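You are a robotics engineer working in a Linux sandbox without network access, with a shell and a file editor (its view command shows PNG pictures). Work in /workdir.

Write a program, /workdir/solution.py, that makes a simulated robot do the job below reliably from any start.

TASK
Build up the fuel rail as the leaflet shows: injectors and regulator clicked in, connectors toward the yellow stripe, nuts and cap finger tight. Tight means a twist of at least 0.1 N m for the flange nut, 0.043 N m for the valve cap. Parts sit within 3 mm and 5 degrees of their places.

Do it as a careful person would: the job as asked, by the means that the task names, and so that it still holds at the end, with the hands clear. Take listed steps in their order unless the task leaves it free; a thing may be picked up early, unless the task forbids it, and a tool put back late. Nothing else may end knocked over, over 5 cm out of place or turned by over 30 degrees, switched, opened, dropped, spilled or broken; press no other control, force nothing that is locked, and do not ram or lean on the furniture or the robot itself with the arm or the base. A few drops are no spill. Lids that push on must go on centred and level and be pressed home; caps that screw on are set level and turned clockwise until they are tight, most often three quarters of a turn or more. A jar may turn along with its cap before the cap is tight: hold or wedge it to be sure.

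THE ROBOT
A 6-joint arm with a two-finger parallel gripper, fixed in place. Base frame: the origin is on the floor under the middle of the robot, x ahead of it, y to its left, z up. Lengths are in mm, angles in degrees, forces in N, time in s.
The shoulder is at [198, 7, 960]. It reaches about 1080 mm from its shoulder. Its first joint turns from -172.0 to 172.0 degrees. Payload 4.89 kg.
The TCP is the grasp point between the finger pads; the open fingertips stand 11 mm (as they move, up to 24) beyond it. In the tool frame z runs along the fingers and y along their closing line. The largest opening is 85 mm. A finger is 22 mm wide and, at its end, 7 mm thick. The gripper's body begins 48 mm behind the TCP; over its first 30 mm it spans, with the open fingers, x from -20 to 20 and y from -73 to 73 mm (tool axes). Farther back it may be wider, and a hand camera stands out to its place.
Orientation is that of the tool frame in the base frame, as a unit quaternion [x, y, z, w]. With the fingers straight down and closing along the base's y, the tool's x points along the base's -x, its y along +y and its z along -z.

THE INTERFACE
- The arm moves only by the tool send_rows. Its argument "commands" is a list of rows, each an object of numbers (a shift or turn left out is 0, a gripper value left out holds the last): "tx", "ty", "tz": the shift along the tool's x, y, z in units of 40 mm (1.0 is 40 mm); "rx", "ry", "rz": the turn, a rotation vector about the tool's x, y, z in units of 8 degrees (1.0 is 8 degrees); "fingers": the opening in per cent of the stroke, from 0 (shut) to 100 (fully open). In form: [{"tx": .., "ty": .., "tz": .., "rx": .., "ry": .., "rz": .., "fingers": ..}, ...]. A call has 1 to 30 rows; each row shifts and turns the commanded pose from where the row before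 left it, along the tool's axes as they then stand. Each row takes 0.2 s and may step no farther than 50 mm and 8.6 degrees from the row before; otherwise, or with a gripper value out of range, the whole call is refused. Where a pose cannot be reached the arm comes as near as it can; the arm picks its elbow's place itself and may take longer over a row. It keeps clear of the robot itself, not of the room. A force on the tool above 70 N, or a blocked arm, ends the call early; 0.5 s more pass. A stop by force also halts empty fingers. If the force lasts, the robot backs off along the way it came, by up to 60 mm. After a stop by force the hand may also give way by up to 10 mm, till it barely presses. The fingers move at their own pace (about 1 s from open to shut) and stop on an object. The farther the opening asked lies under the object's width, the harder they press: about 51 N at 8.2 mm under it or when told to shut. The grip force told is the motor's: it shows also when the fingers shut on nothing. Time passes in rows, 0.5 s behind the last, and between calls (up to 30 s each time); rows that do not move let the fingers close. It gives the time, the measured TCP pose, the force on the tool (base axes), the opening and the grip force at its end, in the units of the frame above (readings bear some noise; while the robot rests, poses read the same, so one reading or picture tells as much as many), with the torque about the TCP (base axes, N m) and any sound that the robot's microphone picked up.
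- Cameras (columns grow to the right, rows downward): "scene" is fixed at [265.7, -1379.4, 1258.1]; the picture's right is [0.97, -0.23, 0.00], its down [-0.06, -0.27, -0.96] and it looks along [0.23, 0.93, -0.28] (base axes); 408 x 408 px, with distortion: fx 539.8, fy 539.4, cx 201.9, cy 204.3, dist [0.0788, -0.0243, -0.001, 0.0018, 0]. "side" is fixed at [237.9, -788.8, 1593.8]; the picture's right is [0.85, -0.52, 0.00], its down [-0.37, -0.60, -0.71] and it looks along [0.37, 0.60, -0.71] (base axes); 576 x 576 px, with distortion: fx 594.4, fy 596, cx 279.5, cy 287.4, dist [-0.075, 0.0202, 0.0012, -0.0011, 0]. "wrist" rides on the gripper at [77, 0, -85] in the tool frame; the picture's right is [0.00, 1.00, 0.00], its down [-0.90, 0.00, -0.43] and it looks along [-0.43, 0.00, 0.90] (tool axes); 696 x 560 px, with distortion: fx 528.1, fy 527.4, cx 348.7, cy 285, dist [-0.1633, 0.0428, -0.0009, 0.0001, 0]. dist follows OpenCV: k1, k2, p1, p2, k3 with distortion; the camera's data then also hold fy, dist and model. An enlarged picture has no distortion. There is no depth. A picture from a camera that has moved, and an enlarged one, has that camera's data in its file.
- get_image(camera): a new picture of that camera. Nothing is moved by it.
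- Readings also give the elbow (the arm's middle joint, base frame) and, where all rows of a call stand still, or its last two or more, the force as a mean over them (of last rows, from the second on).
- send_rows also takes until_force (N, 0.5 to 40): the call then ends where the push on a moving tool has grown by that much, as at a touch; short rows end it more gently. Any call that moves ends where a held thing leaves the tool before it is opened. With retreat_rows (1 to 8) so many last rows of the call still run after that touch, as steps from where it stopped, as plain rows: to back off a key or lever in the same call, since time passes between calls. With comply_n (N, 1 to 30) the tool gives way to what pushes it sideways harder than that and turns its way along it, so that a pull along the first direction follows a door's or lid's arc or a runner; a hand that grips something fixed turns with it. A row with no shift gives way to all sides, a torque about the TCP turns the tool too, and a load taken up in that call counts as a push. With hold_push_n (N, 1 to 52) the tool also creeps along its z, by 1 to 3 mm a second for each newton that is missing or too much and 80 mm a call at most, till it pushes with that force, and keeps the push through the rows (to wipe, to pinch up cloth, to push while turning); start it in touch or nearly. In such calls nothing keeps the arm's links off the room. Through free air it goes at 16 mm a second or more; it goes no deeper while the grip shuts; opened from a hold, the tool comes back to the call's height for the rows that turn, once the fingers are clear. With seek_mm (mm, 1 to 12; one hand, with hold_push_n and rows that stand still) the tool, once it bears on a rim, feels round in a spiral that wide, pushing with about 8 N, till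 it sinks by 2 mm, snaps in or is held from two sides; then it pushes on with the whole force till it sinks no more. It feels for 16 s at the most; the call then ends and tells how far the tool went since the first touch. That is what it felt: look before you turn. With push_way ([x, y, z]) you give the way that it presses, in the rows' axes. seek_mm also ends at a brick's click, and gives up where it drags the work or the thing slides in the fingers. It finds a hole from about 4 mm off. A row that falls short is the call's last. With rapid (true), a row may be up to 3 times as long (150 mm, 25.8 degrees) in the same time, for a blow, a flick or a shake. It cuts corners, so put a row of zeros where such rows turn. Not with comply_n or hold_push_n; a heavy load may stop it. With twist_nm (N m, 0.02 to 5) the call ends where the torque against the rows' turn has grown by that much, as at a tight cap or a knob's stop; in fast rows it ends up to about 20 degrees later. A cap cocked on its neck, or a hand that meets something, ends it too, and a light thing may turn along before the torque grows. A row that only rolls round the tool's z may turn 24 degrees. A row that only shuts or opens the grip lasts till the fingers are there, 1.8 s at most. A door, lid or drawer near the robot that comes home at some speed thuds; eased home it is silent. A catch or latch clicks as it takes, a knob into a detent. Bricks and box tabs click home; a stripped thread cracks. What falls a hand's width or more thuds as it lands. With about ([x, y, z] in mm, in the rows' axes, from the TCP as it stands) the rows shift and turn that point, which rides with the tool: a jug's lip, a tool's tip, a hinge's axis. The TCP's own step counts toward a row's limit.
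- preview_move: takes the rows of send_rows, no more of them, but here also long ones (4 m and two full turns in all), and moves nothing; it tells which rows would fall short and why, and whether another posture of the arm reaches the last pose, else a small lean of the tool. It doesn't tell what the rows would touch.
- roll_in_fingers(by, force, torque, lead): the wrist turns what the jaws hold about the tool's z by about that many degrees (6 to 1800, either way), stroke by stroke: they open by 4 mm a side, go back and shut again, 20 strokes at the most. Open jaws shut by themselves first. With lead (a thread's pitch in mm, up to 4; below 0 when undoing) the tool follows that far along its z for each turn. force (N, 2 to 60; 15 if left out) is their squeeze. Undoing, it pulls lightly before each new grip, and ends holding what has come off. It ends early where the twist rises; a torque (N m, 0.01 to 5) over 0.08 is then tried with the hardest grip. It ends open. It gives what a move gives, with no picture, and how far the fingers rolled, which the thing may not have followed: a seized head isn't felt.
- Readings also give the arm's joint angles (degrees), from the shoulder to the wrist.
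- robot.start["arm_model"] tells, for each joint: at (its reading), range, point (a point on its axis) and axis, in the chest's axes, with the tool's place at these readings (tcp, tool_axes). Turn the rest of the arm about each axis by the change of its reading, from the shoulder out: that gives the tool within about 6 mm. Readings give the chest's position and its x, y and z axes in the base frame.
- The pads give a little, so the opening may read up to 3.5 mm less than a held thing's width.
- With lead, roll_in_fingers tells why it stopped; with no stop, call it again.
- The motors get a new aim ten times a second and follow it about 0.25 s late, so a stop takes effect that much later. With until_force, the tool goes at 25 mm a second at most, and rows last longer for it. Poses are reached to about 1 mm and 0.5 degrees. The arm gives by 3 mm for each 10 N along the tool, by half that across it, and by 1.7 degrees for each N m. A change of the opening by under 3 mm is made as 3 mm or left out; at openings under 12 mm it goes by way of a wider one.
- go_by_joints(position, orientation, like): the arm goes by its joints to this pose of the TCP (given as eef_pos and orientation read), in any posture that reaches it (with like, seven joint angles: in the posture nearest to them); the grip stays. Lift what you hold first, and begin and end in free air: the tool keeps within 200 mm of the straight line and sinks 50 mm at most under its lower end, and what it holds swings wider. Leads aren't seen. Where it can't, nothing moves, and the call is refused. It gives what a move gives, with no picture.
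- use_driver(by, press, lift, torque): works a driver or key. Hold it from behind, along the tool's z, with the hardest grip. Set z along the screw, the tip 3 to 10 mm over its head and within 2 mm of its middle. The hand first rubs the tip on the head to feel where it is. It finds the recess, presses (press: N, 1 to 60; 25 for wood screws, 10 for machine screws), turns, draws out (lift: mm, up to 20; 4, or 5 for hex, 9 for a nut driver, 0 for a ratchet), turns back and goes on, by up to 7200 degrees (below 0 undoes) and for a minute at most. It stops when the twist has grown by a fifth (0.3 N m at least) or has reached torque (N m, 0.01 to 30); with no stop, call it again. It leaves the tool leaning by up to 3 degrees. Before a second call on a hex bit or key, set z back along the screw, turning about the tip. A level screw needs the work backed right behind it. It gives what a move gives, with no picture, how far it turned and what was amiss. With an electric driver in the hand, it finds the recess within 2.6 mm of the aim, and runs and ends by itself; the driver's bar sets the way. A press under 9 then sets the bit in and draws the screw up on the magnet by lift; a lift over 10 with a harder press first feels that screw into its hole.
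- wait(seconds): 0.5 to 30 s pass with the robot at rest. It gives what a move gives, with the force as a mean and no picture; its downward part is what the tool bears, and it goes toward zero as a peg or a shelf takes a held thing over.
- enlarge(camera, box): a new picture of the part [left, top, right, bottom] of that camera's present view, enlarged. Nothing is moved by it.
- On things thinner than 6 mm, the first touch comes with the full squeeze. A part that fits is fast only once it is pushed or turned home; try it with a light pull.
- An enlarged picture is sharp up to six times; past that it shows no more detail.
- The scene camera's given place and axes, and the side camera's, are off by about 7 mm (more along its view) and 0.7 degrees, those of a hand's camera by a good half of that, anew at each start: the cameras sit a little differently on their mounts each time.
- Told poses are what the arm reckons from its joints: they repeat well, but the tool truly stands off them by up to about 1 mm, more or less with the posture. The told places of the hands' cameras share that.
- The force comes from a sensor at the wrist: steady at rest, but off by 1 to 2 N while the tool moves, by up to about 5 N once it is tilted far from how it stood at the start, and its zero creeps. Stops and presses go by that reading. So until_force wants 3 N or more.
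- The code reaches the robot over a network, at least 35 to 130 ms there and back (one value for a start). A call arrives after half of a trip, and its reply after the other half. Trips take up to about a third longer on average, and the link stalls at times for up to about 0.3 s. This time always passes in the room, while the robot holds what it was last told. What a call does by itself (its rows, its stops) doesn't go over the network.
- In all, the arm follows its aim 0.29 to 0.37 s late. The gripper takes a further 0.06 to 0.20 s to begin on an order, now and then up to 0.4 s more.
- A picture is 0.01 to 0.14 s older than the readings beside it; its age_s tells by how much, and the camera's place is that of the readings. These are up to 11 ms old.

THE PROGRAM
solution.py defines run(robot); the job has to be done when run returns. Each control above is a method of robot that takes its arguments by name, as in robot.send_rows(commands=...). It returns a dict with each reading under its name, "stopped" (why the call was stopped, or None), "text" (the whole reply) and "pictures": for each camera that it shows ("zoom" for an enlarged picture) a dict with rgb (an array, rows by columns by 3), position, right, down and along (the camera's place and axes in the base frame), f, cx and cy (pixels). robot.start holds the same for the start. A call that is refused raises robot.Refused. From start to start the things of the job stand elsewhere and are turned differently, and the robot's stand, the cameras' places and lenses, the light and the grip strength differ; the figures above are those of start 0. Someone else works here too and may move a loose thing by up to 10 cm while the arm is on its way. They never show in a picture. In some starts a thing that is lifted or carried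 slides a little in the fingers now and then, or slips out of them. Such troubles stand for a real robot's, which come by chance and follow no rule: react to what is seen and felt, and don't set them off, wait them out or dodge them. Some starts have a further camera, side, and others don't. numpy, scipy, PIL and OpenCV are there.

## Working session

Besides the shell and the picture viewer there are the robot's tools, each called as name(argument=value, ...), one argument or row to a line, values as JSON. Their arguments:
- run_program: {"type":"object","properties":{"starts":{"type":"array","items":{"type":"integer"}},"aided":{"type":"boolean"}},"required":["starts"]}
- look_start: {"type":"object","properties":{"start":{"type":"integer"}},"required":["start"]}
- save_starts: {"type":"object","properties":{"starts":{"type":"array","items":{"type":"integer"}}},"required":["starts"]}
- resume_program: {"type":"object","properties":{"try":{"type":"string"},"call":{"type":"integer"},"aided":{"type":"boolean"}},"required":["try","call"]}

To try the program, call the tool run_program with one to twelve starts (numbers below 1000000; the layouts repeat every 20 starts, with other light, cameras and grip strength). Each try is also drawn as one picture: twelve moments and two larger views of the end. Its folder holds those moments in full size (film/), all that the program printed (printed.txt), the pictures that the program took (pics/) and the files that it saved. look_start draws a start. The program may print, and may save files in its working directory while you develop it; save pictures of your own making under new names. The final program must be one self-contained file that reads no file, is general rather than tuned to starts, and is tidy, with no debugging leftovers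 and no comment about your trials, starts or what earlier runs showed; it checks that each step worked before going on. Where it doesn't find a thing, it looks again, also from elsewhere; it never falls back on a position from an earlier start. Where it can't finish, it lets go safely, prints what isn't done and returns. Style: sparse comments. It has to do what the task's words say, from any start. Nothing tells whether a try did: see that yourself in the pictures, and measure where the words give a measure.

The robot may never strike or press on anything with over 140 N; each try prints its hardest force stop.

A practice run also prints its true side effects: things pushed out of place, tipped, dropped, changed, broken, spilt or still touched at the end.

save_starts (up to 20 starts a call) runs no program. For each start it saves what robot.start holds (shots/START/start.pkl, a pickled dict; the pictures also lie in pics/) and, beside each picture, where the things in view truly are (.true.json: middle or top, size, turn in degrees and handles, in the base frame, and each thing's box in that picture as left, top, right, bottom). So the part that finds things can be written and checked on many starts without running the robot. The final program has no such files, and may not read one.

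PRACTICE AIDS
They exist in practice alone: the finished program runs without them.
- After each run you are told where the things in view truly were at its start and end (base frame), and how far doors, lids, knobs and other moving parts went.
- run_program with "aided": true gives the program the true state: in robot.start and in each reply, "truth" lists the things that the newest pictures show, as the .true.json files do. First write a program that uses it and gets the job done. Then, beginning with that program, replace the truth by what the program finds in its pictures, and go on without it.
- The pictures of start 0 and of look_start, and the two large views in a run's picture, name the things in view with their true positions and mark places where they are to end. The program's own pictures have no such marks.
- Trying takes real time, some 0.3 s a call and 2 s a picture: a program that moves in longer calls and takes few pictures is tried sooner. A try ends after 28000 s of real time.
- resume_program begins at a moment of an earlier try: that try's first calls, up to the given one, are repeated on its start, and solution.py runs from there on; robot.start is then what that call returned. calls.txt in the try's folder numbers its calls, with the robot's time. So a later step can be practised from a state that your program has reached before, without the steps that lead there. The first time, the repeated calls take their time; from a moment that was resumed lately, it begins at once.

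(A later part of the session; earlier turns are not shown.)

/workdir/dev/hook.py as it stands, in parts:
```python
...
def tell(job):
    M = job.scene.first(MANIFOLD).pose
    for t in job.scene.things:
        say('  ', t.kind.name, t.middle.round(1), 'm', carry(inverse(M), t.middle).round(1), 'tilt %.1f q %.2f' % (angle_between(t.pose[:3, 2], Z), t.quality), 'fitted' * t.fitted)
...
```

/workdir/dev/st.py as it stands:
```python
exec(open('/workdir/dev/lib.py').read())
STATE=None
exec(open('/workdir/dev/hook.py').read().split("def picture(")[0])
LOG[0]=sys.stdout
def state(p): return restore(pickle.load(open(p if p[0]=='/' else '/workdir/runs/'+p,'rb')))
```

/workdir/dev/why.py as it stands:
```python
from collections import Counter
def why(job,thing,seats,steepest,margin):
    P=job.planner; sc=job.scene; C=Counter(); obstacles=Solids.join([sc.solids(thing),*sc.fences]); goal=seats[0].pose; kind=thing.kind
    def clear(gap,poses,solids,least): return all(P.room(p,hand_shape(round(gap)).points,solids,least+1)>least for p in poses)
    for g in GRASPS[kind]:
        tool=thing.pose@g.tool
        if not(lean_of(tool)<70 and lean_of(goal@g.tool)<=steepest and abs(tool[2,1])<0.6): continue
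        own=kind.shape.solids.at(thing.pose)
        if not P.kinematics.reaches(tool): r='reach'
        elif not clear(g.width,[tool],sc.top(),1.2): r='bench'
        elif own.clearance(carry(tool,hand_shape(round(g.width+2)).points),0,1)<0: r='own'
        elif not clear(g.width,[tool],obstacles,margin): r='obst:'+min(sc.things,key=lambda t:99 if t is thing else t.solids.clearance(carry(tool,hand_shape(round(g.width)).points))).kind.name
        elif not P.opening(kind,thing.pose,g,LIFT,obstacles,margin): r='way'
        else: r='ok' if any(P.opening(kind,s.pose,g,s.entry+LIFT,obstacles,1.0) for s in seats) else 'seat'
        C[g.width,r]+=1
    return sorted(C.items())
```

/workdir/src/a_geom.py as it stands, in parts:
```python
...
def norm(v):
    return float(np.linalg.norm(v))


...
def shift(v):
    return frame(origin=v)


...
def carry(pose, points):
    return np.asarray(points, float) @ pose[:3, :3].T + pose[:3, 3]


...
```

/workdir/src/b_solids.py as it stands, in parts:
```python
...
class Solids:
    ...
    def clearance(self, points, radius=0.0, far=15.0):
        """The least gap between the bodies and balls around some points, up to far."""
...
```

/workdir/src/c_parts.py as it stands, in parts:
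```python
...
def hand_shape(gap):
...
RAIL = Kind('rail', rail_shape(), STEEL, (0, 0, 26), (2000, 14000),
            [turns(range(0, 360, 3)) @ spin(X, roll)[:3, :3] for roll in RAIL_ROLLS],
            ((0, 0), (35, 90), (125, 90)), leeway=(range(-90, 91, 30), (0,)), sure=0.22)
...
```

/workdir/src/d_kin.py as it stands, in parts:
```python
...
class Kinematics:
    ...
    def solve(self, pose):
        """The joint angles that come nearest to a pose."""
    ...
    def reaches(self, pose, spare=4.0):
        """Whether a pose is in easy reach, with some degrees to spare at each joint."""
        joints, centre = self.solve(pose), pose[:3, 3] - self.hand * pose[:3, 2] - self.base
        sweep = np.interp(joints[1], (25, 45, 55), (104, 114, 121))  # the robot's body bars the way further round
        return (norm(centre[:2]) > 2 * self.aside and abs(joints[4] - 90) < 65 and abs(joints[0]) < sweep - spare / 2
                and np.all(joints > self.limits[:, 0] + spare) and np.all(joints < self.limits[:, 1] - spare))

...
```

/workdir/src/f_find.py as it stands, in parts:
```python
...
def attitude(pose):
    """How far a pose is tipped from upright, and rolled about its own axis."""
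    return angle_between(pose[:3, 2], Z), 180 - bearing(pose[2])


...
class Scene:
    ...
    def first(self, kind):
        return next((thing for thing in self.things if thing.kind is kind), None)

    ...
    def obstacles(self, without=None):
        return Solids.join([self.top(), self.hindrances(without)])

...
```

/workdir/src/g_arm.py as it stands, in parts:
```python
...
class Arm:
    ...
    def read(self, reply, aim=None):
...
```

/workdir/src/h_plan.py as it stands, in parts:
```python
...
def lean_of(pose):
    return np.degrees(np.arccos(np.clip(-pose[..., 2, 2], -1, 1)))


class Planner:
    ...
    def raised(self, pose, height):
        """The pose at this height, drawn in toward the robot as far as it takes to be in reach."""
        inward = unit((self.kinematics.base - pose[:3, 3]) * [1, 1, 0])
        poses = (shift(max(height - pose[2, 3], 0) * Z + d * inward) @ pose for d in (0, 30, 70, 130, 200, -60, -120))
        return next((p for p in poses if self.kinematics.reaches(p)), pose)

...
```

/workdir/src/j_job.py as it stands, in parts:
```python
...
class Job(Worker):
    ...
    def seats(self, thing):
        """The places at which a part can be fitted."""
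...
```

```bash
cd /workdir && cat > /tmp/t41.py <<'E'
exec(open('/workdir/dev/st.py').read())
job=state('028_start41/state_247.pkl'); P=job.planner; K=P.kinematics; sc=job.scene
tell(job)
a=job.arm.aim
print(a, K.solve(a), K.reaches(a), K.reaches(a,-3), lean_of(a))
pts=hand_shape(33).points
obs=sc.obstacles()
def parts(pose,gap=33):
    points, links = carry(pose, hand_shape(gap).points), K.links(K.solve(pose))
    return np.round([obs.clearance(points, 0, 60), obs.clearance(links, 60, 60), P.stand.clearance(points, 0, 60), np.linalg.norm(points[::12, None] - links[:10], axis=2).min() - 50],1)
print(parts(a))
for h in (0,10,20,40,80,130,200):
    p=shift(h*Z)@a; print(h,K.solve(p).round(),K.reaches(p),parts(p))
for d in (0,10,20,40,80):
    p=a@shift(-d*Z); print('back',d,K.solve(p).round(),K.reaches(p),parts(p))
for h in (0,40,80,130,180,250,330):
    p=P.raised(a,a[2,3]+h); print('raised',h,p[:3,3],K.solve(p).round(),K.reaches(p),parts(p))
print(K.limits)
E
OMP_NUM_THREADS=1 python3 /tmp/t41.py; grep -n "" runs/028_start41/log.txt | sed -n '/ 233 /,$p' | cut -c1-220 | head -50
```

```text
   manifold [610.7 -20.8 809.7] m [-0. -0. 70.] tilt 0.0 q 0.76 
   leaflet [912.   94.1 871.2] m [-114.9  301.3  131.4] tilt 0.0 q 0.38 
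   regulator block [ 660.8 -292.1  748.5] m [271.3  50.2   8.8] tilt 0.0 q 1.00 
   regulator [ 766.1 -247.9  758. ] m [227.1 155.5  18.3] tilt 90.0 q 0.75 
   valve cap [ 726.7 -387.1  747.6] m [366.3 116.2   7.9] tilt 0.0 q 0.84 
   flange nut [518.9 -71.5 744.8] m [ 50.8 -91.8   5.1] tilt 0.0 q 0.82 
   injector [604.  -55.8 812.5] m [35.  -6.7 72.8] tilt 0.0 q 0.79 fitted
   injector [604.   84.4 812. ] m [-105.2   -6.6   72.3] tilt 0.0 q 0.80 fitted
   flange nut [ 440.  -104.8  744.8] m [  84.1 -170.6    5.1] tilt 0.0 q 0.81 
   injector block [610.6 344.4 750.9] m [-365.2   -0.1   11.1] tilt 0.0 q 1.00 
   injector [574.4 320.9 782.6] m [-341.6  -36.4   42.9] tilt 0.0 q 0.78 
   rail [730.4 296.3 762.5] m [-317.1  119.6   22.8] tilt 0.0 q 0.64 
   injector [604.3  14.3 812.3] m [-35.1  -6.4  72.6] tilt 0.0 q 0.81 fitted
[[ -0.04  -1.     0.07 567.28]
 [ -0.5    0.08   0.86 242.48]
 [ -0.87  -0.01  -0.5  829.6 ]
 [  0.     0.     0.     1.  ]] [ -11.97   29.97  125.62  143.37   30.58 -104.47] True True 60.186526850733166
[ 11.5  20.4  60.  136.4]
0 [ -12.   30.  126.  143.   31. -104.] True [ 11.5  20.4  60.  136.4]
10 [ -12.   28.  126.  142.   31. -104.] True [ 11.6  21.   60.  136.4]
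20 [ -12.   27.  125.  140.   31. -104.] True [ 11.6  24.3  60.  136.4]
40 [ -12.   24.  125.  137.   31. -104.] True [ 11.6  31.1  60.  136.4]
80 [ -12.   19.  124.  130.   31. -104.] True [ 31.   60.   60.  136.4]
130 [ -12.   13.  122.  122.   31. -104.] True [ 60.   60.   60.  136.4]
200 [ -12.    6.  117.  110.   31. -104.] True [ 60.   60.   60.  136.4]
back 0 [ -12.   30.  126.  143.   31. -104.] True [ 11.5  20.4  60.  136.4]
back 10 [ -13.   29.  126.  140.   31. -106.] True [ 11.7  19.9  60.  135.9]
back 20 [ -14.   28.  126.  138.   31. -108.] True [ 11.7  19.   60.  135.3]
back 40 [ -16.   25.  125.  132.   32. -112.] True [ 12.1  25.2  60.  134.2]
back 80 [ -20.   21.  124.  121.   33. -119.] True [ 16.3  40.7  60.  132.2]
raised 0 [567.28 242.48 829.6 ] [ -12.   30.  126.  143.   31. -104.] True [ 11.5  20.4  60.  136.4]
raised 40 [567.28 242.48 869.6 ] [ -12.   24.  125.  137.   31. -104.] True [ 11.6  31.1  60.  136.4]
raised 80 [567.28 242.48 909.6 ] [ -12.   19.  124.  130.   31. -104.] True [ 31.   60.   60.  136.4]
raised 130 [567.28 242.48 959.6 ] [ -12.   13.  122.  122.   31. -104.] True [ 60.   60.   60.  136.4]
raised 180 [ 567.28  242.48 1009.6 ] [ -12.    8.  118.  114.   31. -104.] True [ 60.   60.   60.  136.4]
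raised 250 [ 567.28  242.48 1079.6 ] [ -12.    2.  112.  102.   31. -104.] True [ 60.   60.   60.  136.4]
raised 330 [ 567.28  242.48 1159.6 ] [ -12.   -1.  104.   90.   31. -104.] True [ 60.   60.   60.  136.4]
[[-170.  170.]
 [ -95.  112.]
 [  18.  154.]
 [ -66.  273.]
 [-170.  170.]
 [-175.  175.]]
307:  locate 233 injector q 0.85 moved [-0.31  0.23  0.  ] [-0.07  0.4  -0.02] foot 739.6 tilt 92.0 4.0s
308:  plan injector w 34.1 at [ 4.17 19.1  45.24] leans 32 60 open 48.1 48.1 injector block [-25.   30.    8.8] 0.1s
309:234 525.8 rows commands=2 -> [576.5, -460.3, 808.7] F [-0.1, 0.6, 0.5] gap 48.0 0.1  | 
310:235 528.7 rows commands=4 until_force=8 -> [599.1, -446.8, 766.4] F [-0.4, 0.7, 0.9] gap 48.0 0.0  | 
311:236 530.2 rows commands=[0.0] -> [598.9, -446.8, 766.5] F [-0.6, 0.8, 1.4] gap 34.0 43.7  | 
312:237 531.6 rows commands=3 -> [599.1, -446.9, 806.2] F [-0.1, 0.8, -0.6] gap 34.0 43.6  | 
313:238 538.6 rows commands=30 -> [643.7, 200.8, 932.8] F [0.6, -0.9, 3.3] gap 34.0 44.3  | 
314:239 541.1 rows commands=9 -> [574.6, 304.2, 821.1] F [0.6, -0.2, 4.8] gap 34.0 43.8  | 
315:  hold 240 q 0.71 shift [-0.32 -1.27  0.72] foot [-0.23 -1.16  0.59] turn [0.77 0.06 0.63]
316:  host 241 injector block q 0.83 [-0.52  0.53 -0.18 -0.    0.    0.42] z 739.83
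317:242 542.8 rows commands=2 -> [573.4, 302.7, 817.2] F [0.8, -0.5, 4.7] gap 34.0 43.7  | 
318:243 544.1 rows commands=3 -> [573.3, 302.6, 810.3] F [0.3, -0.5, 4.7] gap 34.0 43.4  | 
319:  above [ 1.37 -0.12 15.25] lean 60.0
320:244 545.9 rows commands=2 until_force=8 -> [572.4, 303.0, 794.8] F [0.2, -0.2, 5.5] gap 34.0 43.5 STOP | stopped in row 2: touch
321:245 547.4 wait seconds=1.0 -> [572.4, 303.0, 794.8] F [0.5, -0.7, 5.2] gap 34.0 43.7  | 
322:  left [ 0.47  0.28 -0.25]
323:246 548.8 rows commands=[48.1] -> [572.4, 303.0, 794.8] F [0.4, -0.6, 4.9] gap 48.5 0.0  | 
324:247 550.5 rows commands=5 -> [567.2, 242.4, 829.0] F [0.8, -0.3, 4.5] gap 48.5 0.1  | 
325:## checkpoint 247
326:  plan injector w 33.4 at [ 7.2   0.   53.94] leans 0 0 open 47.4 47.4 manifold [105.    0.   38.8] 0.2s
327:  plan injector w 33.4 at [ 7.2   0.   53.94] leans 0 0 open 47.4 47.4 manifold [105.    0.   38.8] 0.2s
328:  plan injector w 33.4 at [ 7.2  -0.   53.94] leans 0 0 open 47.4 47.4 manifold [105.    0.   38.8] 0.2s
329:  plan injector w 19 at [ 6.    0.   57.87] leans 0 0 open 33 33 manifold [105.    0.   38.8] 0.4s
330:248 554.2 rows commands=[33.0] -> [567.2, 242.5, 828.9] F [0.6, -0.2, 4.5] gap 33.2 0.1  | 
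331:  plan injector w 19 at [ 6.   -0.   57.87] leans 0 0 open 33 33 manifold [105.    0.   38.8] 0.3s
332:  plan injector w 13.5 at [ 0.    0.   78.99] leans 0 0 open 27.5 27.5 manifold [105.    0.   38.8] 0.3s
333:249 557.1 rows commands=[27.5] -> [567.2, 242.5, 828.9] F [0.6, -0.3, 4.4] gap 27.2 0.0  | 
334:  plan injector w 13.5 at [ 0.    0.   78.99] leans 0 0 open 27.5 27.5 manifold [105.    0.   38.8] 0.3s
335:#! Trouble the hand does not get to the injector
336:## checkpoint 249
337:  plan injector w 13.5 at [-0.   -0.   78.99] leans 0 0 open 27.5 27.5 manifold [105.    0.   38.8] 0.4s
338:  plan injector w 13.5 at [-0.   -0.   78.99] leans 0 0 open 27.5 27.5 manifold [105.    0.   38.8] 0.4s
339:  plan injector w 33.4 at [ 7.2   0.   53.94] leans 0 0 open 47.4 47.4 manifold [105.    0.   38.8] 0.4s
340:250 561.8 rows commands=[47.4] -> [567.2, 242.5, 828.9] F [0.5, -0.4, 4.3] gap 47.2 0.1  | 
341:  plan injector w 33.4 at [ 7.2  -0.   53.94] leans 0 0 open 47.4 47.4 manifold [105.    0.   38.8] 0.4s
342:  plan injector w 13.5 at [-0.    0.   81.49] leans 0 0 open 27.5 22.5 manifold [105.    0.   38.8] 0.3s
343:251 565.1 rows commands=[27.5] -> [567.2, 242.5, 828.9] F [0.6, -0.2, 4.5] gap 27.2 0.0  | 
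344:  plan injector w 13.5 at [ 0.   -0.   81.49] leans 0 0 open 27.5 18.5 manifold [105.    0.   38.8] 0.3s
345:  plan injector w 13.5 at [ 0.   -0.   83.49] leans 0 0 open 27.5 22.5 manifold [105.    0.   38.8] 0.3s
346:#! Trouble the hand does not get to the injector
347:## checkpoint 251
348:  plan injector w 19 at [ 6.    0.   57.87] leans 0 0 open 33 33 manifold [105.    0.   38.8] 0.4s
349:  plan injector w 19 at [ 6.    0.   57.87] leans 0 0 open 33 33 manifold [105.    0.   38.8] 0.4s
350:252 569.6 rows commands=[33.0] -> [567.2, 242.5, 828.9] F [0.7, -0.4, 4.6] gap 33.2 0.1  | 
351:  plan injector w 19 at [ 6.   -0.   57.87] leans 0 0 open 33 33 manifold [105.    0.   38.8] 0.3s
352:  plan injector w 13.5 at [ 0.    0.   78.99] leans 0 0 open 27.5 27.5 manifold [105.    0.   38.8] 0.3s
353:253 572.5 rows commands=[27.5] -> [567.2, 242.5, 828.9] F [0.7, -0.3, 4.4] gap 27.2 0.0  | 
354:  plan injector w 13.5 at [ 0.    0.   78.99] leans 0 0 open 27.5 27.5 manifold [105.    0.   38.8] 0.3s
355:  plan injector w 13.5 at [-0.   -0.   78.99] leans 0 0 open 27.5 27.5 manifold [105.    0.   38.8] 0.4s
356:  plan injector w 33.4 at [ 7.2   0.   53.94] leans 0 0 open 47.4 47.4 manifold [105.    0.   38.8] 0.4s
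```

```bash
cd /workdir && cat > /tmp/t46.py <<'E'
exec(open('/workdir/dev/st.py').read())
exec(open('/workdir/dev/why.py').read())
job=state('028_start46/state_217.pkl'); P=job.planner; K=P.kinematics; sc=job.scene
tell(job)
r=sc.first(RAIL); print(r.pose, attitude(r.pose), r.vague)
print(job.seats(r))
print(why(job,r,job.seats(r),1,1))
E
OMP_NUM_THREADS=1 python3 /tmp/t46.py; grep -n "" runs/028_start46/log.txt | sed -n '/checkpoint 217/,$p' | cut -c1-220 | head -70; head -40 runs/028_start46/log.txt | cut -c1-200
```

```text
   manifold [ 609.9 -169.9  809.2] m [ 0.  0. 70.] tilt 0.0 q 0.68 
   leaflet [ 887.2 -277.3  870. ] m [107.8 277.1 130.9] tilt 0.0 q 0.34 
   regulator block [ 661.  -440.1  747.4] m [270.2  50.7   8.3] tilt 0.0 q 1.00 
   regulator [ 686.8 -325.3  760.3] m [155.4  76.7  21.1] tilt 67.2 q 0.72 
   valve cap [ 468.4 -491.4  746.5] m [ 321.3 -141.9    7.4] tilt 0.0 q 0.76 
   flange nut [ 597.9 -520.2  743.8] m [350.2 -12.5   4.6] tilt 0.0 q 0.82 
   injector [ 603.1 -135.1  811.8] m [-34.9  -6.7  72.6] tilt 0.0 q 0.80 fitted
   injector [603.5 -64.6 812. ] m [-105.4   -6.3   72.9] tilt 0.0 q 0.72 fitted
   injector [ 603.3 -205.1  811.8] m [35.2 -6.6 72.6] tilt 0.0 q 0.80 fitted
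   flange nut [ 476.7 -177.   743.8] m [   6.9 -133.3    4.6] tilt 0.0 q 0.81 
   injector block [610.6 195.6 750.8] m [-365.5    1.1   11.6] tilt 0.0 q 0.84 
   rail [595.1 273.2 761.5] m [-443.1  -14.3   22.3] tilt 0.0 q 0.55 
   injector [ 603.4 -274.9  812. ] m [105.   -6.7  72.8] tilt 0.0 q 0.88 fitted
[[  1.     0.02   0.   604.5 ]
 [ -0.02   1.     0.   260.01]
 [  0.     0.     1.   738.57]
 [  0.     0.     0.     1.  ]] (0.0, 180.0) True
[Seat(host=Thing(kind=Kind(name='manifold', shape=<__main__.Shape object at 0x7fad07498980>, mark=5, anchor=(0, 0, 8), area=(7000, 50000), turns=[array([[[ 1.  ,  0.  ,  0.  ],
        [ 0.  ,  1.  ,  0.  ],
        [ 0.  ,  0.  ,  1.  ]],

       [[ 1.  , -0.07,  0.  ],
        [ 0.07,  1.  ,  0.  ],
        [ 0.  ,  0.  ,  1.  ]],

       [[ 0.99, -0.14,  0.  ],
        [ 0.14,  0.99,  0.  ],
        [ 0.  ,  0.  ,  1.  ]],

       [[ 0.98, -0.21,  0.  ],
        [ 0.21,  0.98,  0.  ],
        [ 0.  ,  0.  ,  1.  ]],

       [[ 0.96, -0.28,  0.  ],
        [ 0.28,  0.96,  0.  ],
        [ 0.  ,  0.  ,  1.  ]],

       [[ 0.94, -0.34,  0.  ],
        [ 0.34,  0.94,  0.  ],
        [ 0.  ,  0.  ,  1.  ]],

       [[ 0.91, -0.41,  0.  ],
        [ 0.41,  0.91,  0.  ],
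        [ 0.  ,  0.  ,  1.  ]],

       [[ 0.88, -0.47,  0.  ],
        [ 0.47,  0.88,  0.  ],
        [ 0.  ,  0.  ,  1.  ]],

       [[ 0.85, -0.53,  0.  ],
        [ 0.53,  0.85,  0.  ],
        [ 0.  ,  0.  ,  1.  ]],

       [[ 0.81, -0.59,  0.  ],
        [ 0.59,  0.81,  0.  ],
        [ 0.  ,  0.  ,  1.  ]],

       [[ 0.77, -0.64,  0.  ],
        [ 0.64,  0.77,  0.  ],
        [ 0.  ,  0.  ,  1.  ]],

       [[ 0.72, -0.69,  0.  ],
        [ 0.69,  0.72,  0.  ],
        [ 0.  ,  0.  ,  1.  ]],

       [[ 0.67, -0.74,  0.  ],
        [ 0.74,  0.67,  0.  ],
        [ 0.  ,  0.  ,  1.  ]],

       [[ 0.62, -0.79,  0.  ],
        [ 0.79,  0.62,  0.  ],
        [ 0.  ,  0.  ,  1.  ]],

       [[ 0.56, -0.83,  0.  ],
        [ 0.83,  0.56,  0.  ],
        [ 0.  ,  0.  ,  1.  ]],

       [[ 0.5 , -0.87,  0.  ],
        [ 0.87,  0.5 ,  0.  ],
        [ 0.  ,  0.  ,  1.  ]],

       [[ 0.44, -0.9 ,  0.  ],
        [ 0.9 ,  0.44,  0.  ],
        [ 0.  ,  0.  ,  1.  ]],

       [[ 0.37, -0.93,  0.  ],
        [ 0.93,  0.37,  0.  ],
        [ 0.  ,  0.  ,  1.  ]],

       [[ 0.31, -0.95,  0.  ],
        [ 0.95,  0.31,  0.  ],
        [ 0.  ,  0.  ,  1.  ]],

       [[ 0.24, -0.97,  0.  ],
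        [ 0.97,  0.24,  0.  ],
        [ 0.  ,  0.  ,  1.  ]],

       [[ 0.17, -0.98,  0.  ],
        [ 0.98,  0.17,  0.  ],
        [ 0.  ,  0.  ,  1.  ]],

       [[ 0.1 , -0.99,  0.  ],
        [ 0.99,  0.1 ,  0.  ],
        [ 0.  ,  0.  ,  1.  ]],

       [[ 0.03, -1.  ,  0.  ],
        [ 1.  ,  0.03,  0.  ],
        [ 0.  ,  0.  ,  1.  ]],

       [[-0.03, -1.  ,  0.  ],
        [ 1.  , -0.03,  0.  ],
        [ 0.  ,  0.  ,  1.  ]],

       [[-0.1 , -0.99,  0.  ],
        [ 0.99, -0.1 ,  0.  ],
        [ 0.  ,  0.  ,  1.  ]],

       [[-0.17, -0.98,  0.  ],
        [ 0.98, -0.17,  0.  ],
        [ 0.  ,  0.  ,  1.  ]],

       [[-0.24, -0.97,  0.  ],
        [ 0.97, -0.24,  0.  ],
        [ 0.  ,  0.  ,  1.  ]],

       [[-0.31, -0.95,  0.  ],
        [ 0.95, -0.31,  0.  ],
        [ 0.  ,  0.  ,  1.  ]],

       [[-0.37, -0.93,  0.  ],
        [ 0.93, -0.37,  0.  ],
        [ 0.  ,  0.  ,  1.  ]],

       [[-0.44, -0.9 ,  0.  ],
        [ 0.9 , -0.44,  0.  ],
        [ 0.  ,  0.  ,  1.  ]],

       [[-0.5 , -0.87,  0.  ],
        [ 0.87, -0.5 ,  0.  ],
        [ 0.  ,  0.  ,  1.  ]],

       [[-0.56, -0.83,  0.  ],
        [ 0.83, -0.56,  0.  ],
        [ 0.  ,  0.  ,  1.  ]],

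       [[-0.62, -0.79,  0.  ],
        [ 0.79, -0.62,  0.  ],
        [ 0.  ,  0.  ,  1.  ]],

       [[-0.67, -0.74,  0.  ],
        [ 0.74, -0.67,  0.  ],
        [ 0.  ,  0.  ,  1.  ]],

       [[-0.72, -0.69,  0.  ],
        [ 0.69, -0.72,  0.  ],
        [ 0.  ,  0.  ,  1.  ]],

       [[-0.77, -0.64,  0.  ],
        [ 0.64, -0.77,  0.  ],
        [ 0.  ,  0.  ,  1.  ]],

       [[-0.81, -0.59,  0.  ],
        [ 0.59, -0.81,  0.  ],
        [ 0.  ,  0.  ,  1.  ]],

       [[-0.85, -0.53,  0.  ],
        [ 0.53, -0.85,  0.  ],
        [ 0.  ,  0.  ,  1.  ]],

       [[-0.88, -0.47,  0.  ],
        [ 0.47, -0.88,  0.  ],
        [ 0.  ,  0.  ,  1.  ]],

       [[-0.91, -0.41,  0.  ],
        [ 0.41, -0.91,  0.  ],
        [ 0.  ,  0.  ,  1.  ]],

       [[-0.94, -0.34,  0.  ],
        [ 0.34, -0.94,  0.  ],
        [ 0.  ,  0.  ,  1.  ]],

       [[-0.96, -0.28,  0.  ],
        [ 0.28, -0.96,  0.  ],
        [ 0.  ,  0.  ,  1.  ]],

       [[-0.98, -0.21,  0.  ],
        [ 0.21, -0.98,  0.  ],
        [ 0.  ,  0.  ,  1.  ]],

       [[-0.99, -0.14,  0.  ],
        [ 0.14, -0.99,  0.  ],
        [ 0.  ,  0.  ,  1.  ]],

       [[-1.  , -0.07,  0.  ],
        [ 0.07, -1.  ,  0.  ],
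        [ 0.  ,  0.  ,  1.  ]],

       [[-1.  , -0.  ,  0.  ],
        [ 0.  , -1.  ,  0.  ],
        [ 0.  ,  0.  ,  1.  ]],

       [[-1.  ,  0.07,  0.  ],
        [-0.07, -1.  ,  0.  ],
        [ 0.  ,  0.  ,  1.  ]],

       [[-0.99,  0.14,  0.  ],
        [-0.14, -0.99,  0.  ],
        [ 0.  ,  0.  ,  1.  ]],

       [[-0.98,  0.21,  0.  ],
        [-0.21, -0.98,  0.  ],
        [ 0.  ,  0.  ,  1.  ]],

       [[-0.96,  0.28,  0.  ],
        [-0.28, -0.96,  0.  ],
        [ 0.  ,  0.  ,  1.  ]],

       [[-0.94,  0.34,  0.  ],
        [-0.34, -0.94,  0.  ],
        [ 0.  ,  0.  ,  1.  ]],

       [[-0.91,  0.41,  0.  ],
        [-0.41, -0.91,  0.  ],
        [ 0.  ,  0.  ,  1.  ]],

       [[-0.88,  0.47,  0.  ],
        [-0.47, -0.88,  0.  ],
        [ 0.  ,  0.  ,  1.  ]],

       [[-0.85,  0.53,  0.  ],
        [-0.53, -0.85,  0.  ],
        [ 0.  ,  0.  ,  1.  ]],

       [[-0.81,  0.59,  0.  ],
        [-0.59, -0.81,  0.  ],
        [ 0.  ,  0.  ,  1.  ]],

       [[-0.77,  0.64,  0.  ],
        [-0.64, -0.77,  0.  ],
        [ 0.  ,  0.  ,  1.  ]],

       [[-0.72,  0.69,  0.  ],
        [-0.69, -0.72,  0.  ],
        [ 0.  ,  0.  ,  1.  ]],

       [[-0.67,  0.74,  0.  ],
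        [-0.74, -0.67,  0.  ],
        [ 0.  ,  0.  ,  1.  ]],

       [[-0.62,  0.79,  0.  ],
        [-0.79, -0.62,  0.  ],
        [ 0.  ,  0.  ,  1.  ]],

       [[-0.56,  0.83,  0.  ],
        [-0.83, -0.56,  0.  ],
        [ 0.  ,  0.  ,  1.  ]],

       [[-0.5 ,  0.87,  0.  ],
        [-0.87, -0.5 ,  0.  ],
        [ 0.  ,  0.  ,  1.  ]],

       [[-0.44,  0.9 ,  0.  ],
        [-0.9 , -0.44,  0.  ],
        [ 0.  ,  0.  ,  1.  ]],

       [[-0.37,  0.93,  0.  ],
        [-0.93, -0.37,  0.  ],
        [ 0.  ,  0.  ,  1.  ]],

       [[-0.31,  0.95,  0.  ],
        [-0.95, -0.31,  0.  ],
        [ 0.  ,  0.  ,  1.  ]],

       [[-0.24,  0.97,  0.  ],
        [-0.97, -0.24,  0.  ],
        [ 0.  ,  0.  ,  1.  ]],

       [[-0.17,  0.98,  0.  ],
        [-0.98, -0.17,  0.  ],
        [ 0.  ,  0.  ,  1.  ]],

       [[-0.1 ,  0.99,  0.  ],
        [-0.99, -0.1 ,  0.  ],
        [ 0.  ,  0.  ,  1.  ]],

       [[-0.03,  1.  ,  0.  ],
        [-1.  , -0.03,  0.  ],
        [ 0.  ,  0.  ,  1.  ]],

       [[ 0.03,  1.  ,  0.  ],
        [-1.  ,  0.03,  0.  ],
        [ 0.  ,  0.  ,  1.  ]],

       [[ 0.1 ,  0.99,  0.  ],
        [-0.99,  0.1 ,  0.  ],
        [ 0.  ,  0.  ,  1.  ]],

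       [[ 0.17,  0.98,  0.  ],
        [-0.98,  0.17,  0.  ],
        [ 0.  ,  0.  ,  1.  ]],

       [[ 0.24,  0.97,  0.  ],
        [-0.97,  0.24,  0.  ],
        [ 0.  ,  0.  ,  1.  ]],

       [[ 0.31,  0.95,  0.  ],
        [-0.95,  0.31,  0.  ],
        [ 0.  ,  0.  ,  1.  ]],

       [[ 0.37,  0.93,  0.  ],
        [-0.93,  0.37,  0.  ],
        [ 0.  ,  0.  ,  1.  ]],

       [[ 0.44,  0.9 ,  0.  ],
        [-0.9 ,  0.44,  0.  ],
        [ 0.  ,  0.  ,  1.  ]],

       [[ 0.5 ,  0.87,  0.  ],
        [-0.87,  0.5 ,  0.  ],
        [ 0.  ,  0.  ,  1.  ]],

       [[ 0.56,  0.83,  0.  ],
        [-0.83,  0.56,  0.  ],
        [ 0.  ,  0.  ,  1.  ]],

       [[ 0.62,  0.79,  0.  ],
        [-0.79,  0.62,  0.  ],
        [ 0.  ,  0.  ,  1.  ]],

       [[ 0.67,  0.74,  0.  ],
        [-0.74,  0.67,  0.  ],
        [ 0.  ,  0.  ,  1.  ]],

       [[ 0.72,  0.69,  0.  ],
        [-0.69,  0.72,  0.  ],
        [ 0.  ,  0.  ,  1.  ]],

       [[ 0.77,  0.64,  0.  ],
        [-0.64,  0.77,  0.  ],
        [ 0.  ,  0.  ,  1.  ]],

       [[ 0.81,  0.59,  0.  ],
        [-0.59,  0.81,  0.  ],
        [ 0.  ,  0.  ,  1.  ]],

       [[ 0.85,  0.53,  0.  ],
        [-0.53,  0.85,  0.  ],
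        [ 0.  ,  0.  ,  1.  ]],

       [[ 0.88,  0.47,  0.  ],
        [-0.47,  0.88,  0.  ],
        [ 0.  ,  0.  ,  1.  ]],

       [[ 0.91,  0.41,  0.  ],
        [-0.41,  0.91,  0.  ],
        [ 0.  ,  0.  ,  1.  ]],

       [[ 0.94,  0.34,  0.  ],
        [-0.34,  0.94,  0.  ],
        [ 0.  ,  0.  ,  1.  ]],

       [[ 0.96,  0.28,  0.  ],
        [-0.28,  0.96,  0.  ],
        [ 0.  ,  0.  ,  1.  ]],

       [[ 0.98,  0.21,  0.  ],
        [-0.21,  0.98,  0.  ],
        [ 0.  ,  0.  ,  1.  ]],

       [[ 0.99,  0.14,  0.  ],
        [-0.14,  0.99,  0.  ],
        [ 0.  ,  0.  ,  1.  ]],

       [[ 1.  ,  0.07,  0.  ],
        [-0.07,  1.  ,  0.  ],
        [ 0.  ,  0.  ,  1.  ]]])], rests=(), period=360, leeway=(range(-100, 101, 25), range(-60, 61, 12)), sure=0.4), pose=array([[   0.  ,    1.  ,   -0.  ,  609.94],
       [  -1.  ,    0.  ,   -0.  , -169.92],
       [  -0.  ,    0.  ,    1.  ,  739.18],
       [   0.  ,    0.  ,    0.  ,    1.  ]]), quality=np.float64(0.6787953183986715), edges=np.float64(1326.5), colours=1.0, seen_from=inf, seat=None, fitted=False, tried=(), views=()), place=array([[ 1. ,  0. ,  0. ,  0. ],
       [ 0. ,  1. ,  0. ,  0. ],
       [ 0. ,  0. ,  1. , 95.3],
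       [ 0. ,  0. ,  0. ,  1. ]]), entry=15.0, final=True)]
[((22, 'obst:injector block'), 100)]
277:## checkpoint 217
278:  plan rail NONE 6.5s
279:  plan rail NONE 6.2s
280:218 490.1 rows commands=16 -> [601.0, 240.3, 1046.4] F [2.0, 0.3, 0.8] gap 0.0 30.7  | 
281:219 491.2 rows commands=2 -> [601.2, 239.7, 1043.2] F [1.9, 0.2, 1.2] gap 0.0 30.7  | 
282:  locate 220 rail q 0.62 moved [ 0.04 -0.4   0.  ] [ 0.    0.   -0.11] foot 738.6 tilt 0.0 3.7s
283:  plan rail NONE 6.0s
284:#! Trouble there is no room to take the rail
285:## checkpoint 220
286:  plan rail NONE 6.2s
287:  plan regulator w 37 at [-20.06   0.    25.  ] leans 23 0 open 42 51 manifold [-261.65  132.5    18.4 ] 0.8s
288:  plan regulator w 37 at [-20.06   0.    25.  ] leans 23 0 open 42 51 manifold [-261.65  132.5    18.4 ] 0.7s
289:221 513.0 rows commands=17 -> [662.7, -343.5, 881.0] F [1.7, 0.8, 0.8] gap 0.0 30.3  | 
290:  locate 222 regulator q 0.69 moved [-0.26  0.61 -0.01] [0.09 0.09 0.  ] foot 738.6 tilt 67.3 1.8s
291:  plan regulator w 37 at [-20.06   0.    25.  ] leans 23 0 open 42 51 manifold [-261.65  132.5    18.4 ] 0.7s
292:223 517.1 rows commands=[42.0] -> [662.8, -343.1, 881.1] F [1.7, 0.9, 0.6] gap 42.0 0.0  | 
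293:224 519.4 rows commands=8 -> [713.9, -300.4, 843.7] F [1.2, 0.2, -0.4] gap 42.0 0.1  | 
294:  locate 225 regulator q 0.66 moved [-0.65 -0.35 -0.02] [-0.04  0.25 -0.  ] foot 738.6 tilt 67.5 2.2s
295:  plan regulator w 37 at [-19.48   0.    24.01] leans 7 15 open 42 51 manifold [-265.   120.    18.4] 0.7s
296:226 524.0 rows commands=4 -> [699.8, -313.3, 846.9] F [1.3, 0.4, 0.1] gap 42.0 0.0  | 
297:227 525.1 rows commands=2 -> [697.9, -315.1, 827.3] F [1.0, 0.5, 0.4] gap 42.0 0.1  | 
298:228 528.0 rows commands=4 until_force=8 -> [694.0, -319.5, 777.4] F [1.1, 0.3, 0.2] gap 42.0 0.0  | 
299:229 530.0 rows commands=[0.0] -> [694.0, -319.5, 777.5] F [1.2, 0.1, 0.7] gap 35.5 37.8  | 
300:230 531.3 rows commands=3 -> [693.5, -319.6, 817.7] F [0.9, 0.2, -1.0] gap 35.5 37.8  | 
301:231 535.0 rows commands=15 -> [732.3, 72.9, 791.0] F [1.5, 0.6, 0.3] gap 35.5 37.5  | 
302:  hold 232 q 0.58 shift [-0.7   1.37 -0.  ] foot [-0.51  1.31 -0.71] turn [ 0.04  1.68 -0.15]
303:233 536.3 rows commands=2 -> [731.0, 73.3, 787.9] F [1.5, 0.7, -0.6] gap 35.5 37.9  | 
304:234 537.6 rows commands=3 -> [731.1, 73.4, 780.2] F [1.3, 0.6, 0.0] gap 35.5 37.8  | 
305:  above [ 1.25 -0.39  2.87] lean 13.6
306:235 538.8 rows commands=2 until_force=8 -> [729.9, 73.5, 777.0] F [0.5, 1.7, 4.5] gap 35.5 38.1  | 
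307:  left [ 0.05 -0.29 -0.33]
308:236 539.9 rows commands=2 -> [730.0, 73.5, 777.0] F [0.8, 0.9, 4.1] gap 35.5 37.2  | 
309:237 541.0 rows commands=2 -> [730.0, 73.5, 777.0] F [1.6, 0.6, 1.0] gap 35.5 37.9  | 
310:238 542.3 rows commands=[51.0] -> [729.3, 73.6, 776.8] F [1.5, 0.1, 0.8] gap 50.9 0.0  | 
311:239 544.1 rows commands=5 -> [729.6, 57.1, 845.0] F [1.4, 0.5, 0.3] gap 50.9 0.2  | 
312:## checkpoint 239
313:  plan rail NONE 6.0s
314:#! Trouble there is no room to take the rail
315:## checkpoint 239
316:  plan rail NONE 5.9s
317:  plan rail NONE 5.9s
318:240 565.0 rows commands=11 -> [713.2, 257.5, 1019.7] F [1.2, 0.8, 0.5] gap 50.9 0.1  | 
319:  locate 241 rail q 0.55 moved [-0.11 -0.28  0.  ] [ 0.    0.   -0.01] foot 738.6 tilt 0.0 7.8s
320:  plan rail NONE 6.2s
321:#! Trouble there is no room to take the rail
322:## checkpoint 241
323:  plan rail NONE 6.2s
324:#! Trouble there is no room to take the rail
325:## checkpoint 241
326:  plan rail NONE 6.3s
327:  plan rail NONE 6.2s
328:242 597.2 rows commands=7 -> [654.3, 370.9, 1021.7] F [1.2, 0.4, -0.2] gap 50.9 0.1  | 
329:  locate 243 rail q 0.43 moved [-0.48 -0.75  0.  ] [0.   0.   0.12] foot 738.6 tilt 0.0 6.3s
330:  plan rail NONE 6.2s
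331:#! Trouble there is no room to take the rail
332:## checkpoint 243
333:  plan rail NONE 6.3s
334:#! Trouble there is no room to take the rail
335:## checkpoint 243
336:  plan rail NONE 6.2s
337:  plan rail NONE 6.1s
338:244 630.1 rows commands=11 -> [618.8, 245.7, 1043.3] F [1.2, 1.4, 0.5] gap 50.9 0.2  | 
339:245 631.3 rows commands=2 -> [616.2, 244.1, 1043.3] F [1.8, 0.8, 0.3] gap 50.9 0.0  | 
340:  locate 246 rail q 0.55 moved [0.21 0.73 0.  ] [ 0.    0.   -0.16] foot 738.6 tilt 0.0 6.4s
341:  plan rail NONE 6.0s
342:#! Trouble there is no room to take the rail
343:## checkpoint 246
344:  plan rail NONE 5.9s
345:#! Trouble there is no room to take the rail
346:## checkpoint 246
1 2.9 rows commands=10 -> [452.1, -162.8, 1220.8] F [0.1, -0.5, 0.1] gap 85.2 0.1  | 
3 7.5 rows commands=5 -> [544.2, -186.5, 1126.7] F [0.0, 0.0, 0.2] gap 85.2 0.1  | 
5 12.5 rows commands=14 -> [603.1, -50.8, 1131.4] F [0.6, 0.1, 0.6] gap 85.2 0.0  | 
7 16.1 rows commands=14 -> [582.9, -310.9, 1131.4] F [0.7, -0.2, 0.3] gap 85.2 0.1  | 
9 23.5 rows commands=8 -> [615.8, -550.6, 1169.2] F [0.2, 0.0, 0.6] gap 85.2 0.1  | 
  scan 14 new [('regulator block', np.float64(1.0)), ('regulator', np.float64(0.72)), ('valve cap', np.float64(0.76)), ('flange nut', np.float64(0.82))] gone [] 3.0s
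15 30.5 rows commands=14 -> [649.5, -201.9, 1169.8] F [0.8, -0.1, 0.4] gap 85.2 0.1  | 
  scan 20 new [('injector', np.float64(0.8)), ('injector', np.float64(0.72)), ('injector', np.float64(0.8)), ('flange nut', np.float64(0.81))] gone [] 16.1s
21 49.9 rows commands=11 -> [649.0, 178.3, 1170.2] F [1.1, 0.0, 0.8] gap 85.2 0.1  | 
  scan 25 new [('injector block', np.float64(0.84)), ('rail', np.float64(0.55)), ('injector', np.float64(0.88))] gone [] 10.9s
   manifold [ 610.8 -169.8  808.6] m [ 0.  0. 70.] tilt 0.0 q 0.68 
   leaflet [ 887.2 -277.3  870. ] m [107.9 276.2 131.5] tilt 0.0 q 0.34 
   regulator block [ 661.  -440.1  747.4] m [270.4  49.8   8.9] tilt 0.0 q 1.00 
   regulator [ 686.8 -325.3  760.3] m [155.6  75.8  21.7] tilt 67.2 q 0.72 
   valve cap [ 468.4 -491.4  746.5] m [ 321.4 -142.8    8. ] tilt 0.0 q 0.76 
   flange nut [ 597.9 -520.2  743.8] m [350.4 -13.4   5.2] tilt 0.0 q 0.82 
   injector [552.5  17.8 759.3] m [-187.6  -58.1   20.8] tilt 104.6 q 0.80 
   injector [625.8   9.6 754.4] m [-179.3   15.2   15.8] tilt 107.6 q 0.72 
   injector [528.3 -93.6 748.4] m [-76.2 -82.5   9.8] tilt 92.0 q 0.80 
   flange nut [ 476.7 -177.   743.8] m [   7.1 -134.2    5.2] tilt 0.0 q 0.81 
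   injector block [610.9 195.3 749.6] m [-365.     0.5   11. ] tilt 0.0 q 0.84 
   rail [595.1 273.2 761.5] m [-443.   -15.2   22.9] tilt 0.0 q 0.55 
   injector [692.6 193.9 748.4] m [-363.5   82.2    9.8] tilt 92.0 q 0.88 
## checkpoint 25
  plan injector w 14.1 at [ 0.   23.98  1.  ] leans 9 9 open 23.1 28.1 manifold [413.38 -81.06  12.03] 3.6s
  plan injector w 34.1 at [ 3.79 21.54 48.97] leans 49 60 open 48.1 39.1 injector block [-25.   30.    8.8] 0.3s
  plan injector w 34.1 at [ 3.79 21.54 48.97] leans 49 60 open 48.1 39.1 injector block [-25.   30.    8.8] 0.3s
26 67.7 rows commands=[48.1] -> [649.0, 177.9, 1170.2] F [0.9, 0.2, 1.0] gap 48.5 0.2  | 
27 71.9 rows commands=17 -> [588.6, 74.7, 817.3] F [1.2, -1.0, -0.2] gap 48.5 0.2  | 
  locate 28 injector q 0.68 moved [ 0.82 -3.08  0.19] [-0.2  -0.06  2.75] foot 738.6 tilt 107.4 8.5s
  plan injector w 34.1 at [ 3.79 21.54 48.97] leans 50 60 open 48.1 39.1 injector block [-25.   30.    8.8] 0.3s
29 82.1 rows commands=3 -> [599.6, 59.9, 803.5] F [0.7, -0.3, -0.1] gap 48.5 0.2  | 
30 85.0 rows commands=4 until_force=8 -> [616.6, 25.3, 771.1] F [0.8, -0.9, -0.3] gap 48.5 0.1  | 
31 86.7 rows commands=[0.0] -> [616.6, 25.4, 771.3] F [0.9, -0.7, -0.5] gap 34.1 37.9  | 
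32 88.0 rows commands=3 -> [616.6, 25.5, 811.0] F [0.7, -1.3, -0.9] gap 34.1 37.8  | 
33 96.9 rows commands=30 -> [506.4, 360.0, 879.8] F [0.0, 0.0, -0.2] gap 34.1 37.6  | 
34 99.8 rows commands=11 -> [578.7, 193.8, 823.8] F [1.2, -0.9, -0.5] gap 34.1 38.1  | 
  hold 35 q 0.64 shift [ 0.73  0.43 -2.5 ] foot [ 0.87  0.42 -2.24] turn [ 2.6  -0.07 -1.41]
  host 36 injector block q 0.89 [-1.14  0.68  0.52 -0.   -0.   -0.11] z 739.09
37 101.4 rows commands=2 -> [579.7, 191.8, 819.0] F [1.3, -1.0, -0.3] gap 34.1 37.7  | 
```

```bash
cd /workdir && ls runs/028_start46/o_2*.jpg | head; sed -n 1,140p src/c_parts.py
```

```text
runs/028_start46/o_209_ver.jpg
runs/028_start46/o_220_loc.jpg
runs/028_start46/o_222_loc.jpg
runs/028_start46/o_225_loc.jpg
runs/028_start46/o_232_hold.jpg
runs/028_start46/o_241_loc.jpg
runs/028_start46/o_243_loc.jpg
runs/028_start46/o_246_loc.jpg
runs/028_start46/o_248_loc.jpg
# ---------------------------------------------------------------- the things of the job

# The manifold's frame lies on the bench, with x along the bores and -y toward the stripe.
BORES = (-105, -35, 35, 105)
STUDS = ((-70, 28), (70, 28))
BOSS_TOP, POST_TOP, STUD_TOP = 52.0, 125.0, 140.0
# The rail's frame lies under its cups.
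BAR_Z, EAR_UNDER, EAR_TOP = 23.1, 29.7, 34.5
PORT_X, PORT_TOP, VALVE_X, VALVE_BASE, VALVE_TOP = 125.0, 45.8, -125.0, 37.4, 45.3
INJECTOR_STUB, REGULATOR_STUB = 13.2, 10.0
REGULATOR_SEAT, CAP_SEAT = 36.8, 38.3
NUT_SEAT = POST_TOP + EAR_TOP - EAR_UNDER
BENCH = 740.0           # a first guess at the bench's height, until it is measured
WORK_SIDE, WORK_FRONT, WORK_BACK = 600, -210, 320  # the clear part of the bench around the manifold
OPEN = 85.2
MOUNT = pointing([-0.4302, 0, 0.9028], Y, [76.3, -1.2, -84.7])


def manifold_shape(fine=True):
    s = Shape(5)
    s.box((-174.7, 174.7), (-61.7, 61.7), (0, 7.7), BLACK)
    s.box((-150, 150), (-23, 45), (7.7, 36), STEEL, edges=False)
    s.box((-148.2, 148.2), (-22.7, -16.5), (36, 36.3), YELLOW)
    for x, y in product((-165, 165), (-52, 52)):
        s.turned([(6.5, 7.7), (6.5, 12)], STEEL, shift([x, y, 0]), edges=False)
    for x in BORES:
        place = shift([x, 0, 0])
        s.turned([(13.9, 36), (13.9, BOSS_TOP)], STEEL, place, fine)
        s.turned([(13.6, 23), (13.6, 43.9)], STEEL, place @ shift(22 * Z) @ spin(X, 90), fine)
        if fine:
            s.ring(8.4, BOSS_TOP, place)
            s.ring(7.2, BOSS_TOP - 1.3, place, sunk=2)
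    for x, y in STUDS:
        s.turned([(11, 36), (9, POST_TOP)], STEEL, shift([x, y, 0]), fine)
        s.turned([(3.95, POST_TOP), (3.95, STUD_TOP - 0.8), (3.3, STUD_TOP)], STEEL, shift([x, y, 0]), fine)
    return s.done()


def block_shape(half_x, half_y, height, holes, radius):
    s = Shape(5)
    s.box((-half_x, half_x), (-half_y, half_y), (0, height), WHITE)
    for x, y in holes:
        s.hole(radius, height, shift([x, y, 0]))
    for way in (-1, 1):
        s.box((way * half_x, way * (half_x + 21.9)), (-11.9, 11.9), (0, 2.7), BLACK)
        s.turned([(4.7, 2.7), (4.7, 6)], STEEL, shift([way * (half_x + 12), 0, 0]), edges=False)
    return s.done()


def leaflet_shape():
    s = Shape(10)
    s.box((-210, 210), (0, 3), (0, 298), STEEL, spin(X, -27.5))
    return s.done()


def injector_shape():
    s = Shape(2)
    s.turned([(5.1, 0), (7.05, 2.5), (7.05, 5.2)], STEEL)
    s.turned([(7.15, 5.2), (7.15, 7.35)], BLUE)
    s.turned([(7.05, 7.35), (7.05, INJECTOR_STUB)], STEEL)
    s.turned([(10.5, INJECTOR_STUB), (10.5, 25.4)], STEEL)
    s.turned([(9.5, 25.4), (9.5, 49.5), (6.5, 53.45)], GREEN)
    s.turned([(6.5, 53.45), (6.5, 60.3)], STEEL)
    s.turned([(6.75, 60.3), (6.75, 62.4)], BLUE)
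    s.turned([(6.5, 62.4), (6.5, 64.55), (4, 68)], STEEL)
    s.box((6.5, 23.9), (-6.75, 6.75), (35.3, 46.6), BLACK)
    return s.done()


def rail_shape():
    s = Shape(3)
    corners, axis = np.array([(7.9, 7.1), (-7.9, 7.1), (-7.9, -7.1), (7.9, -7.1)]), shift(BAR_Z * Z) @ pointing(X, Y)
    section = np.repeat(corners, 3, 0) + 3 * heading(np.add.outer([0, 90, 180, 270], [0, 45, 90]).ravel())[:, :2]
    for x in (-145, -72.5, 0, 72.5):
        s.prism(section, x, x + 72.5, STEEL, axis, edges=False)
        for y, z in corners:
            s.fillet((x, y, BAR_Z + z), (x + 72.5, y, BAR_Z + z), 3, np.sign([0, y, z]))
    for x, z in product((-142, 142), (-7.1, 7.1)):
        s.fillet((x, -8, BAR_Z + z), (x, 8, BAR_Z + z), 3, np.sign([x, 0, z]))
    for x in BORES:
        s.turned([(11.4, 0), (11.4, 13)], STEEL, shift([x, 0, 0]))
    for x, y in STUDS:
        s.turned([(10.9, EAR_UNDER), (10.9, EAR_TOP)], STEEL, shift([x, y, 0]))
        s.ring(4.4, EAR_TOP, shift([x, y, 0]))
        s.box((x - 7.8, x + 7.8), (10, y - 7.6), (EAR_UNDER, EAR_TOP), STEEL)
    s.turned([(12.9, 33.2), (12.9, PORT_TOP)], STEEL, shift(PORT_X * X))
    s.ring(7.5, PORT_TOP, shift(PORT_X * X))
    s.ring(6.3, PORT_TOP - 1, shift(PORT_X * X), sunk=2)
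    s.hexagon(12.1, 33.2, VALVE_BASE, BRASS, shift(VALVE_X * X) @ spin(Z, 30))
    s.turned([(3.9, VALVE_BASE), (3.9, VALVE_TOP - 1), (3.1, VALVE_TOP)], BRASS, shift(VALVE_X * X))
    s.turned([(4, 145), (4, 164.3)], STEEL, shift(BAR_Z * Z) @ spin(Y, -90))
    return s.done()


def regulator_shape():
    s = Shape(2.5)
    s.turned([(3.9, 0), (6, 2), (6, REGULATOR_STUB)], STEEL)
    s.turned([(15.9, REGULATOR_STUB), (18.4, 12.8), (18.4, 33.9), (11.9, 40)], BRASS)
    s.contour([(19.7, 21.4), (19.7, 24.5)])
    s.turned([(2.5, 40), (2.5, 50)], BRASS)
    return s.done()


def nut_shape():
    s = Shape(1.5)
    s.turned([(8.85, 0), (8.85, 1.8)], BRASS)
    s.hexagon(13, 1.8, 10.3, BRASS)
    s.hole(4.3, 10.3)
    s.hole(4.3, 0, spin(X, 180))
    return s.done()


def cap_shape():
    s = Shape(2)
    s.turned([(7.85, 0), (7.85, 15), (6.9, 16)], BLUE)
    s.hole(4, 0, spin(X, 180))
    return s.done()


def fingertip(gap):
    """How far the fingertips stand beyond the TCP at this opening."""
    return np.sqrt(57.5 ** 2 - (gap / 2 - 5.7) ** 2) - 32.5


def pads_shape(gap):
    s = Shape(3)
    tip = fingertip(gap) + 0.45
    for way in (-1, 1):
        inner, back, outer = way * (gap / 2 + np.array([0.15, 1.5, 6.6]))
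        s.box((-11, 11), (inner, back), (tip - 37.5, tip), BLACK, edges=False)
        s.box((-11, 11), (back, outer), (tip - 37.5, tip - 4), STEEL, edges=False)
        s.lines += list(np.array([[(-11, inner, tip - 34), (-11, inner, tip - 6)], [(-7, inner, tip), (7, inner, tip)],
                                  [(11, outer, tip - 34), (11, outer, tip - 6)], [(8.75, back, tip), (8.75, outer, tip)]]))
    return s.done()


@lru_cache(None)
def hand_shape(gap):
    s = Shape(4)
    g, tip = gap / 2, fingertip(gap)
```

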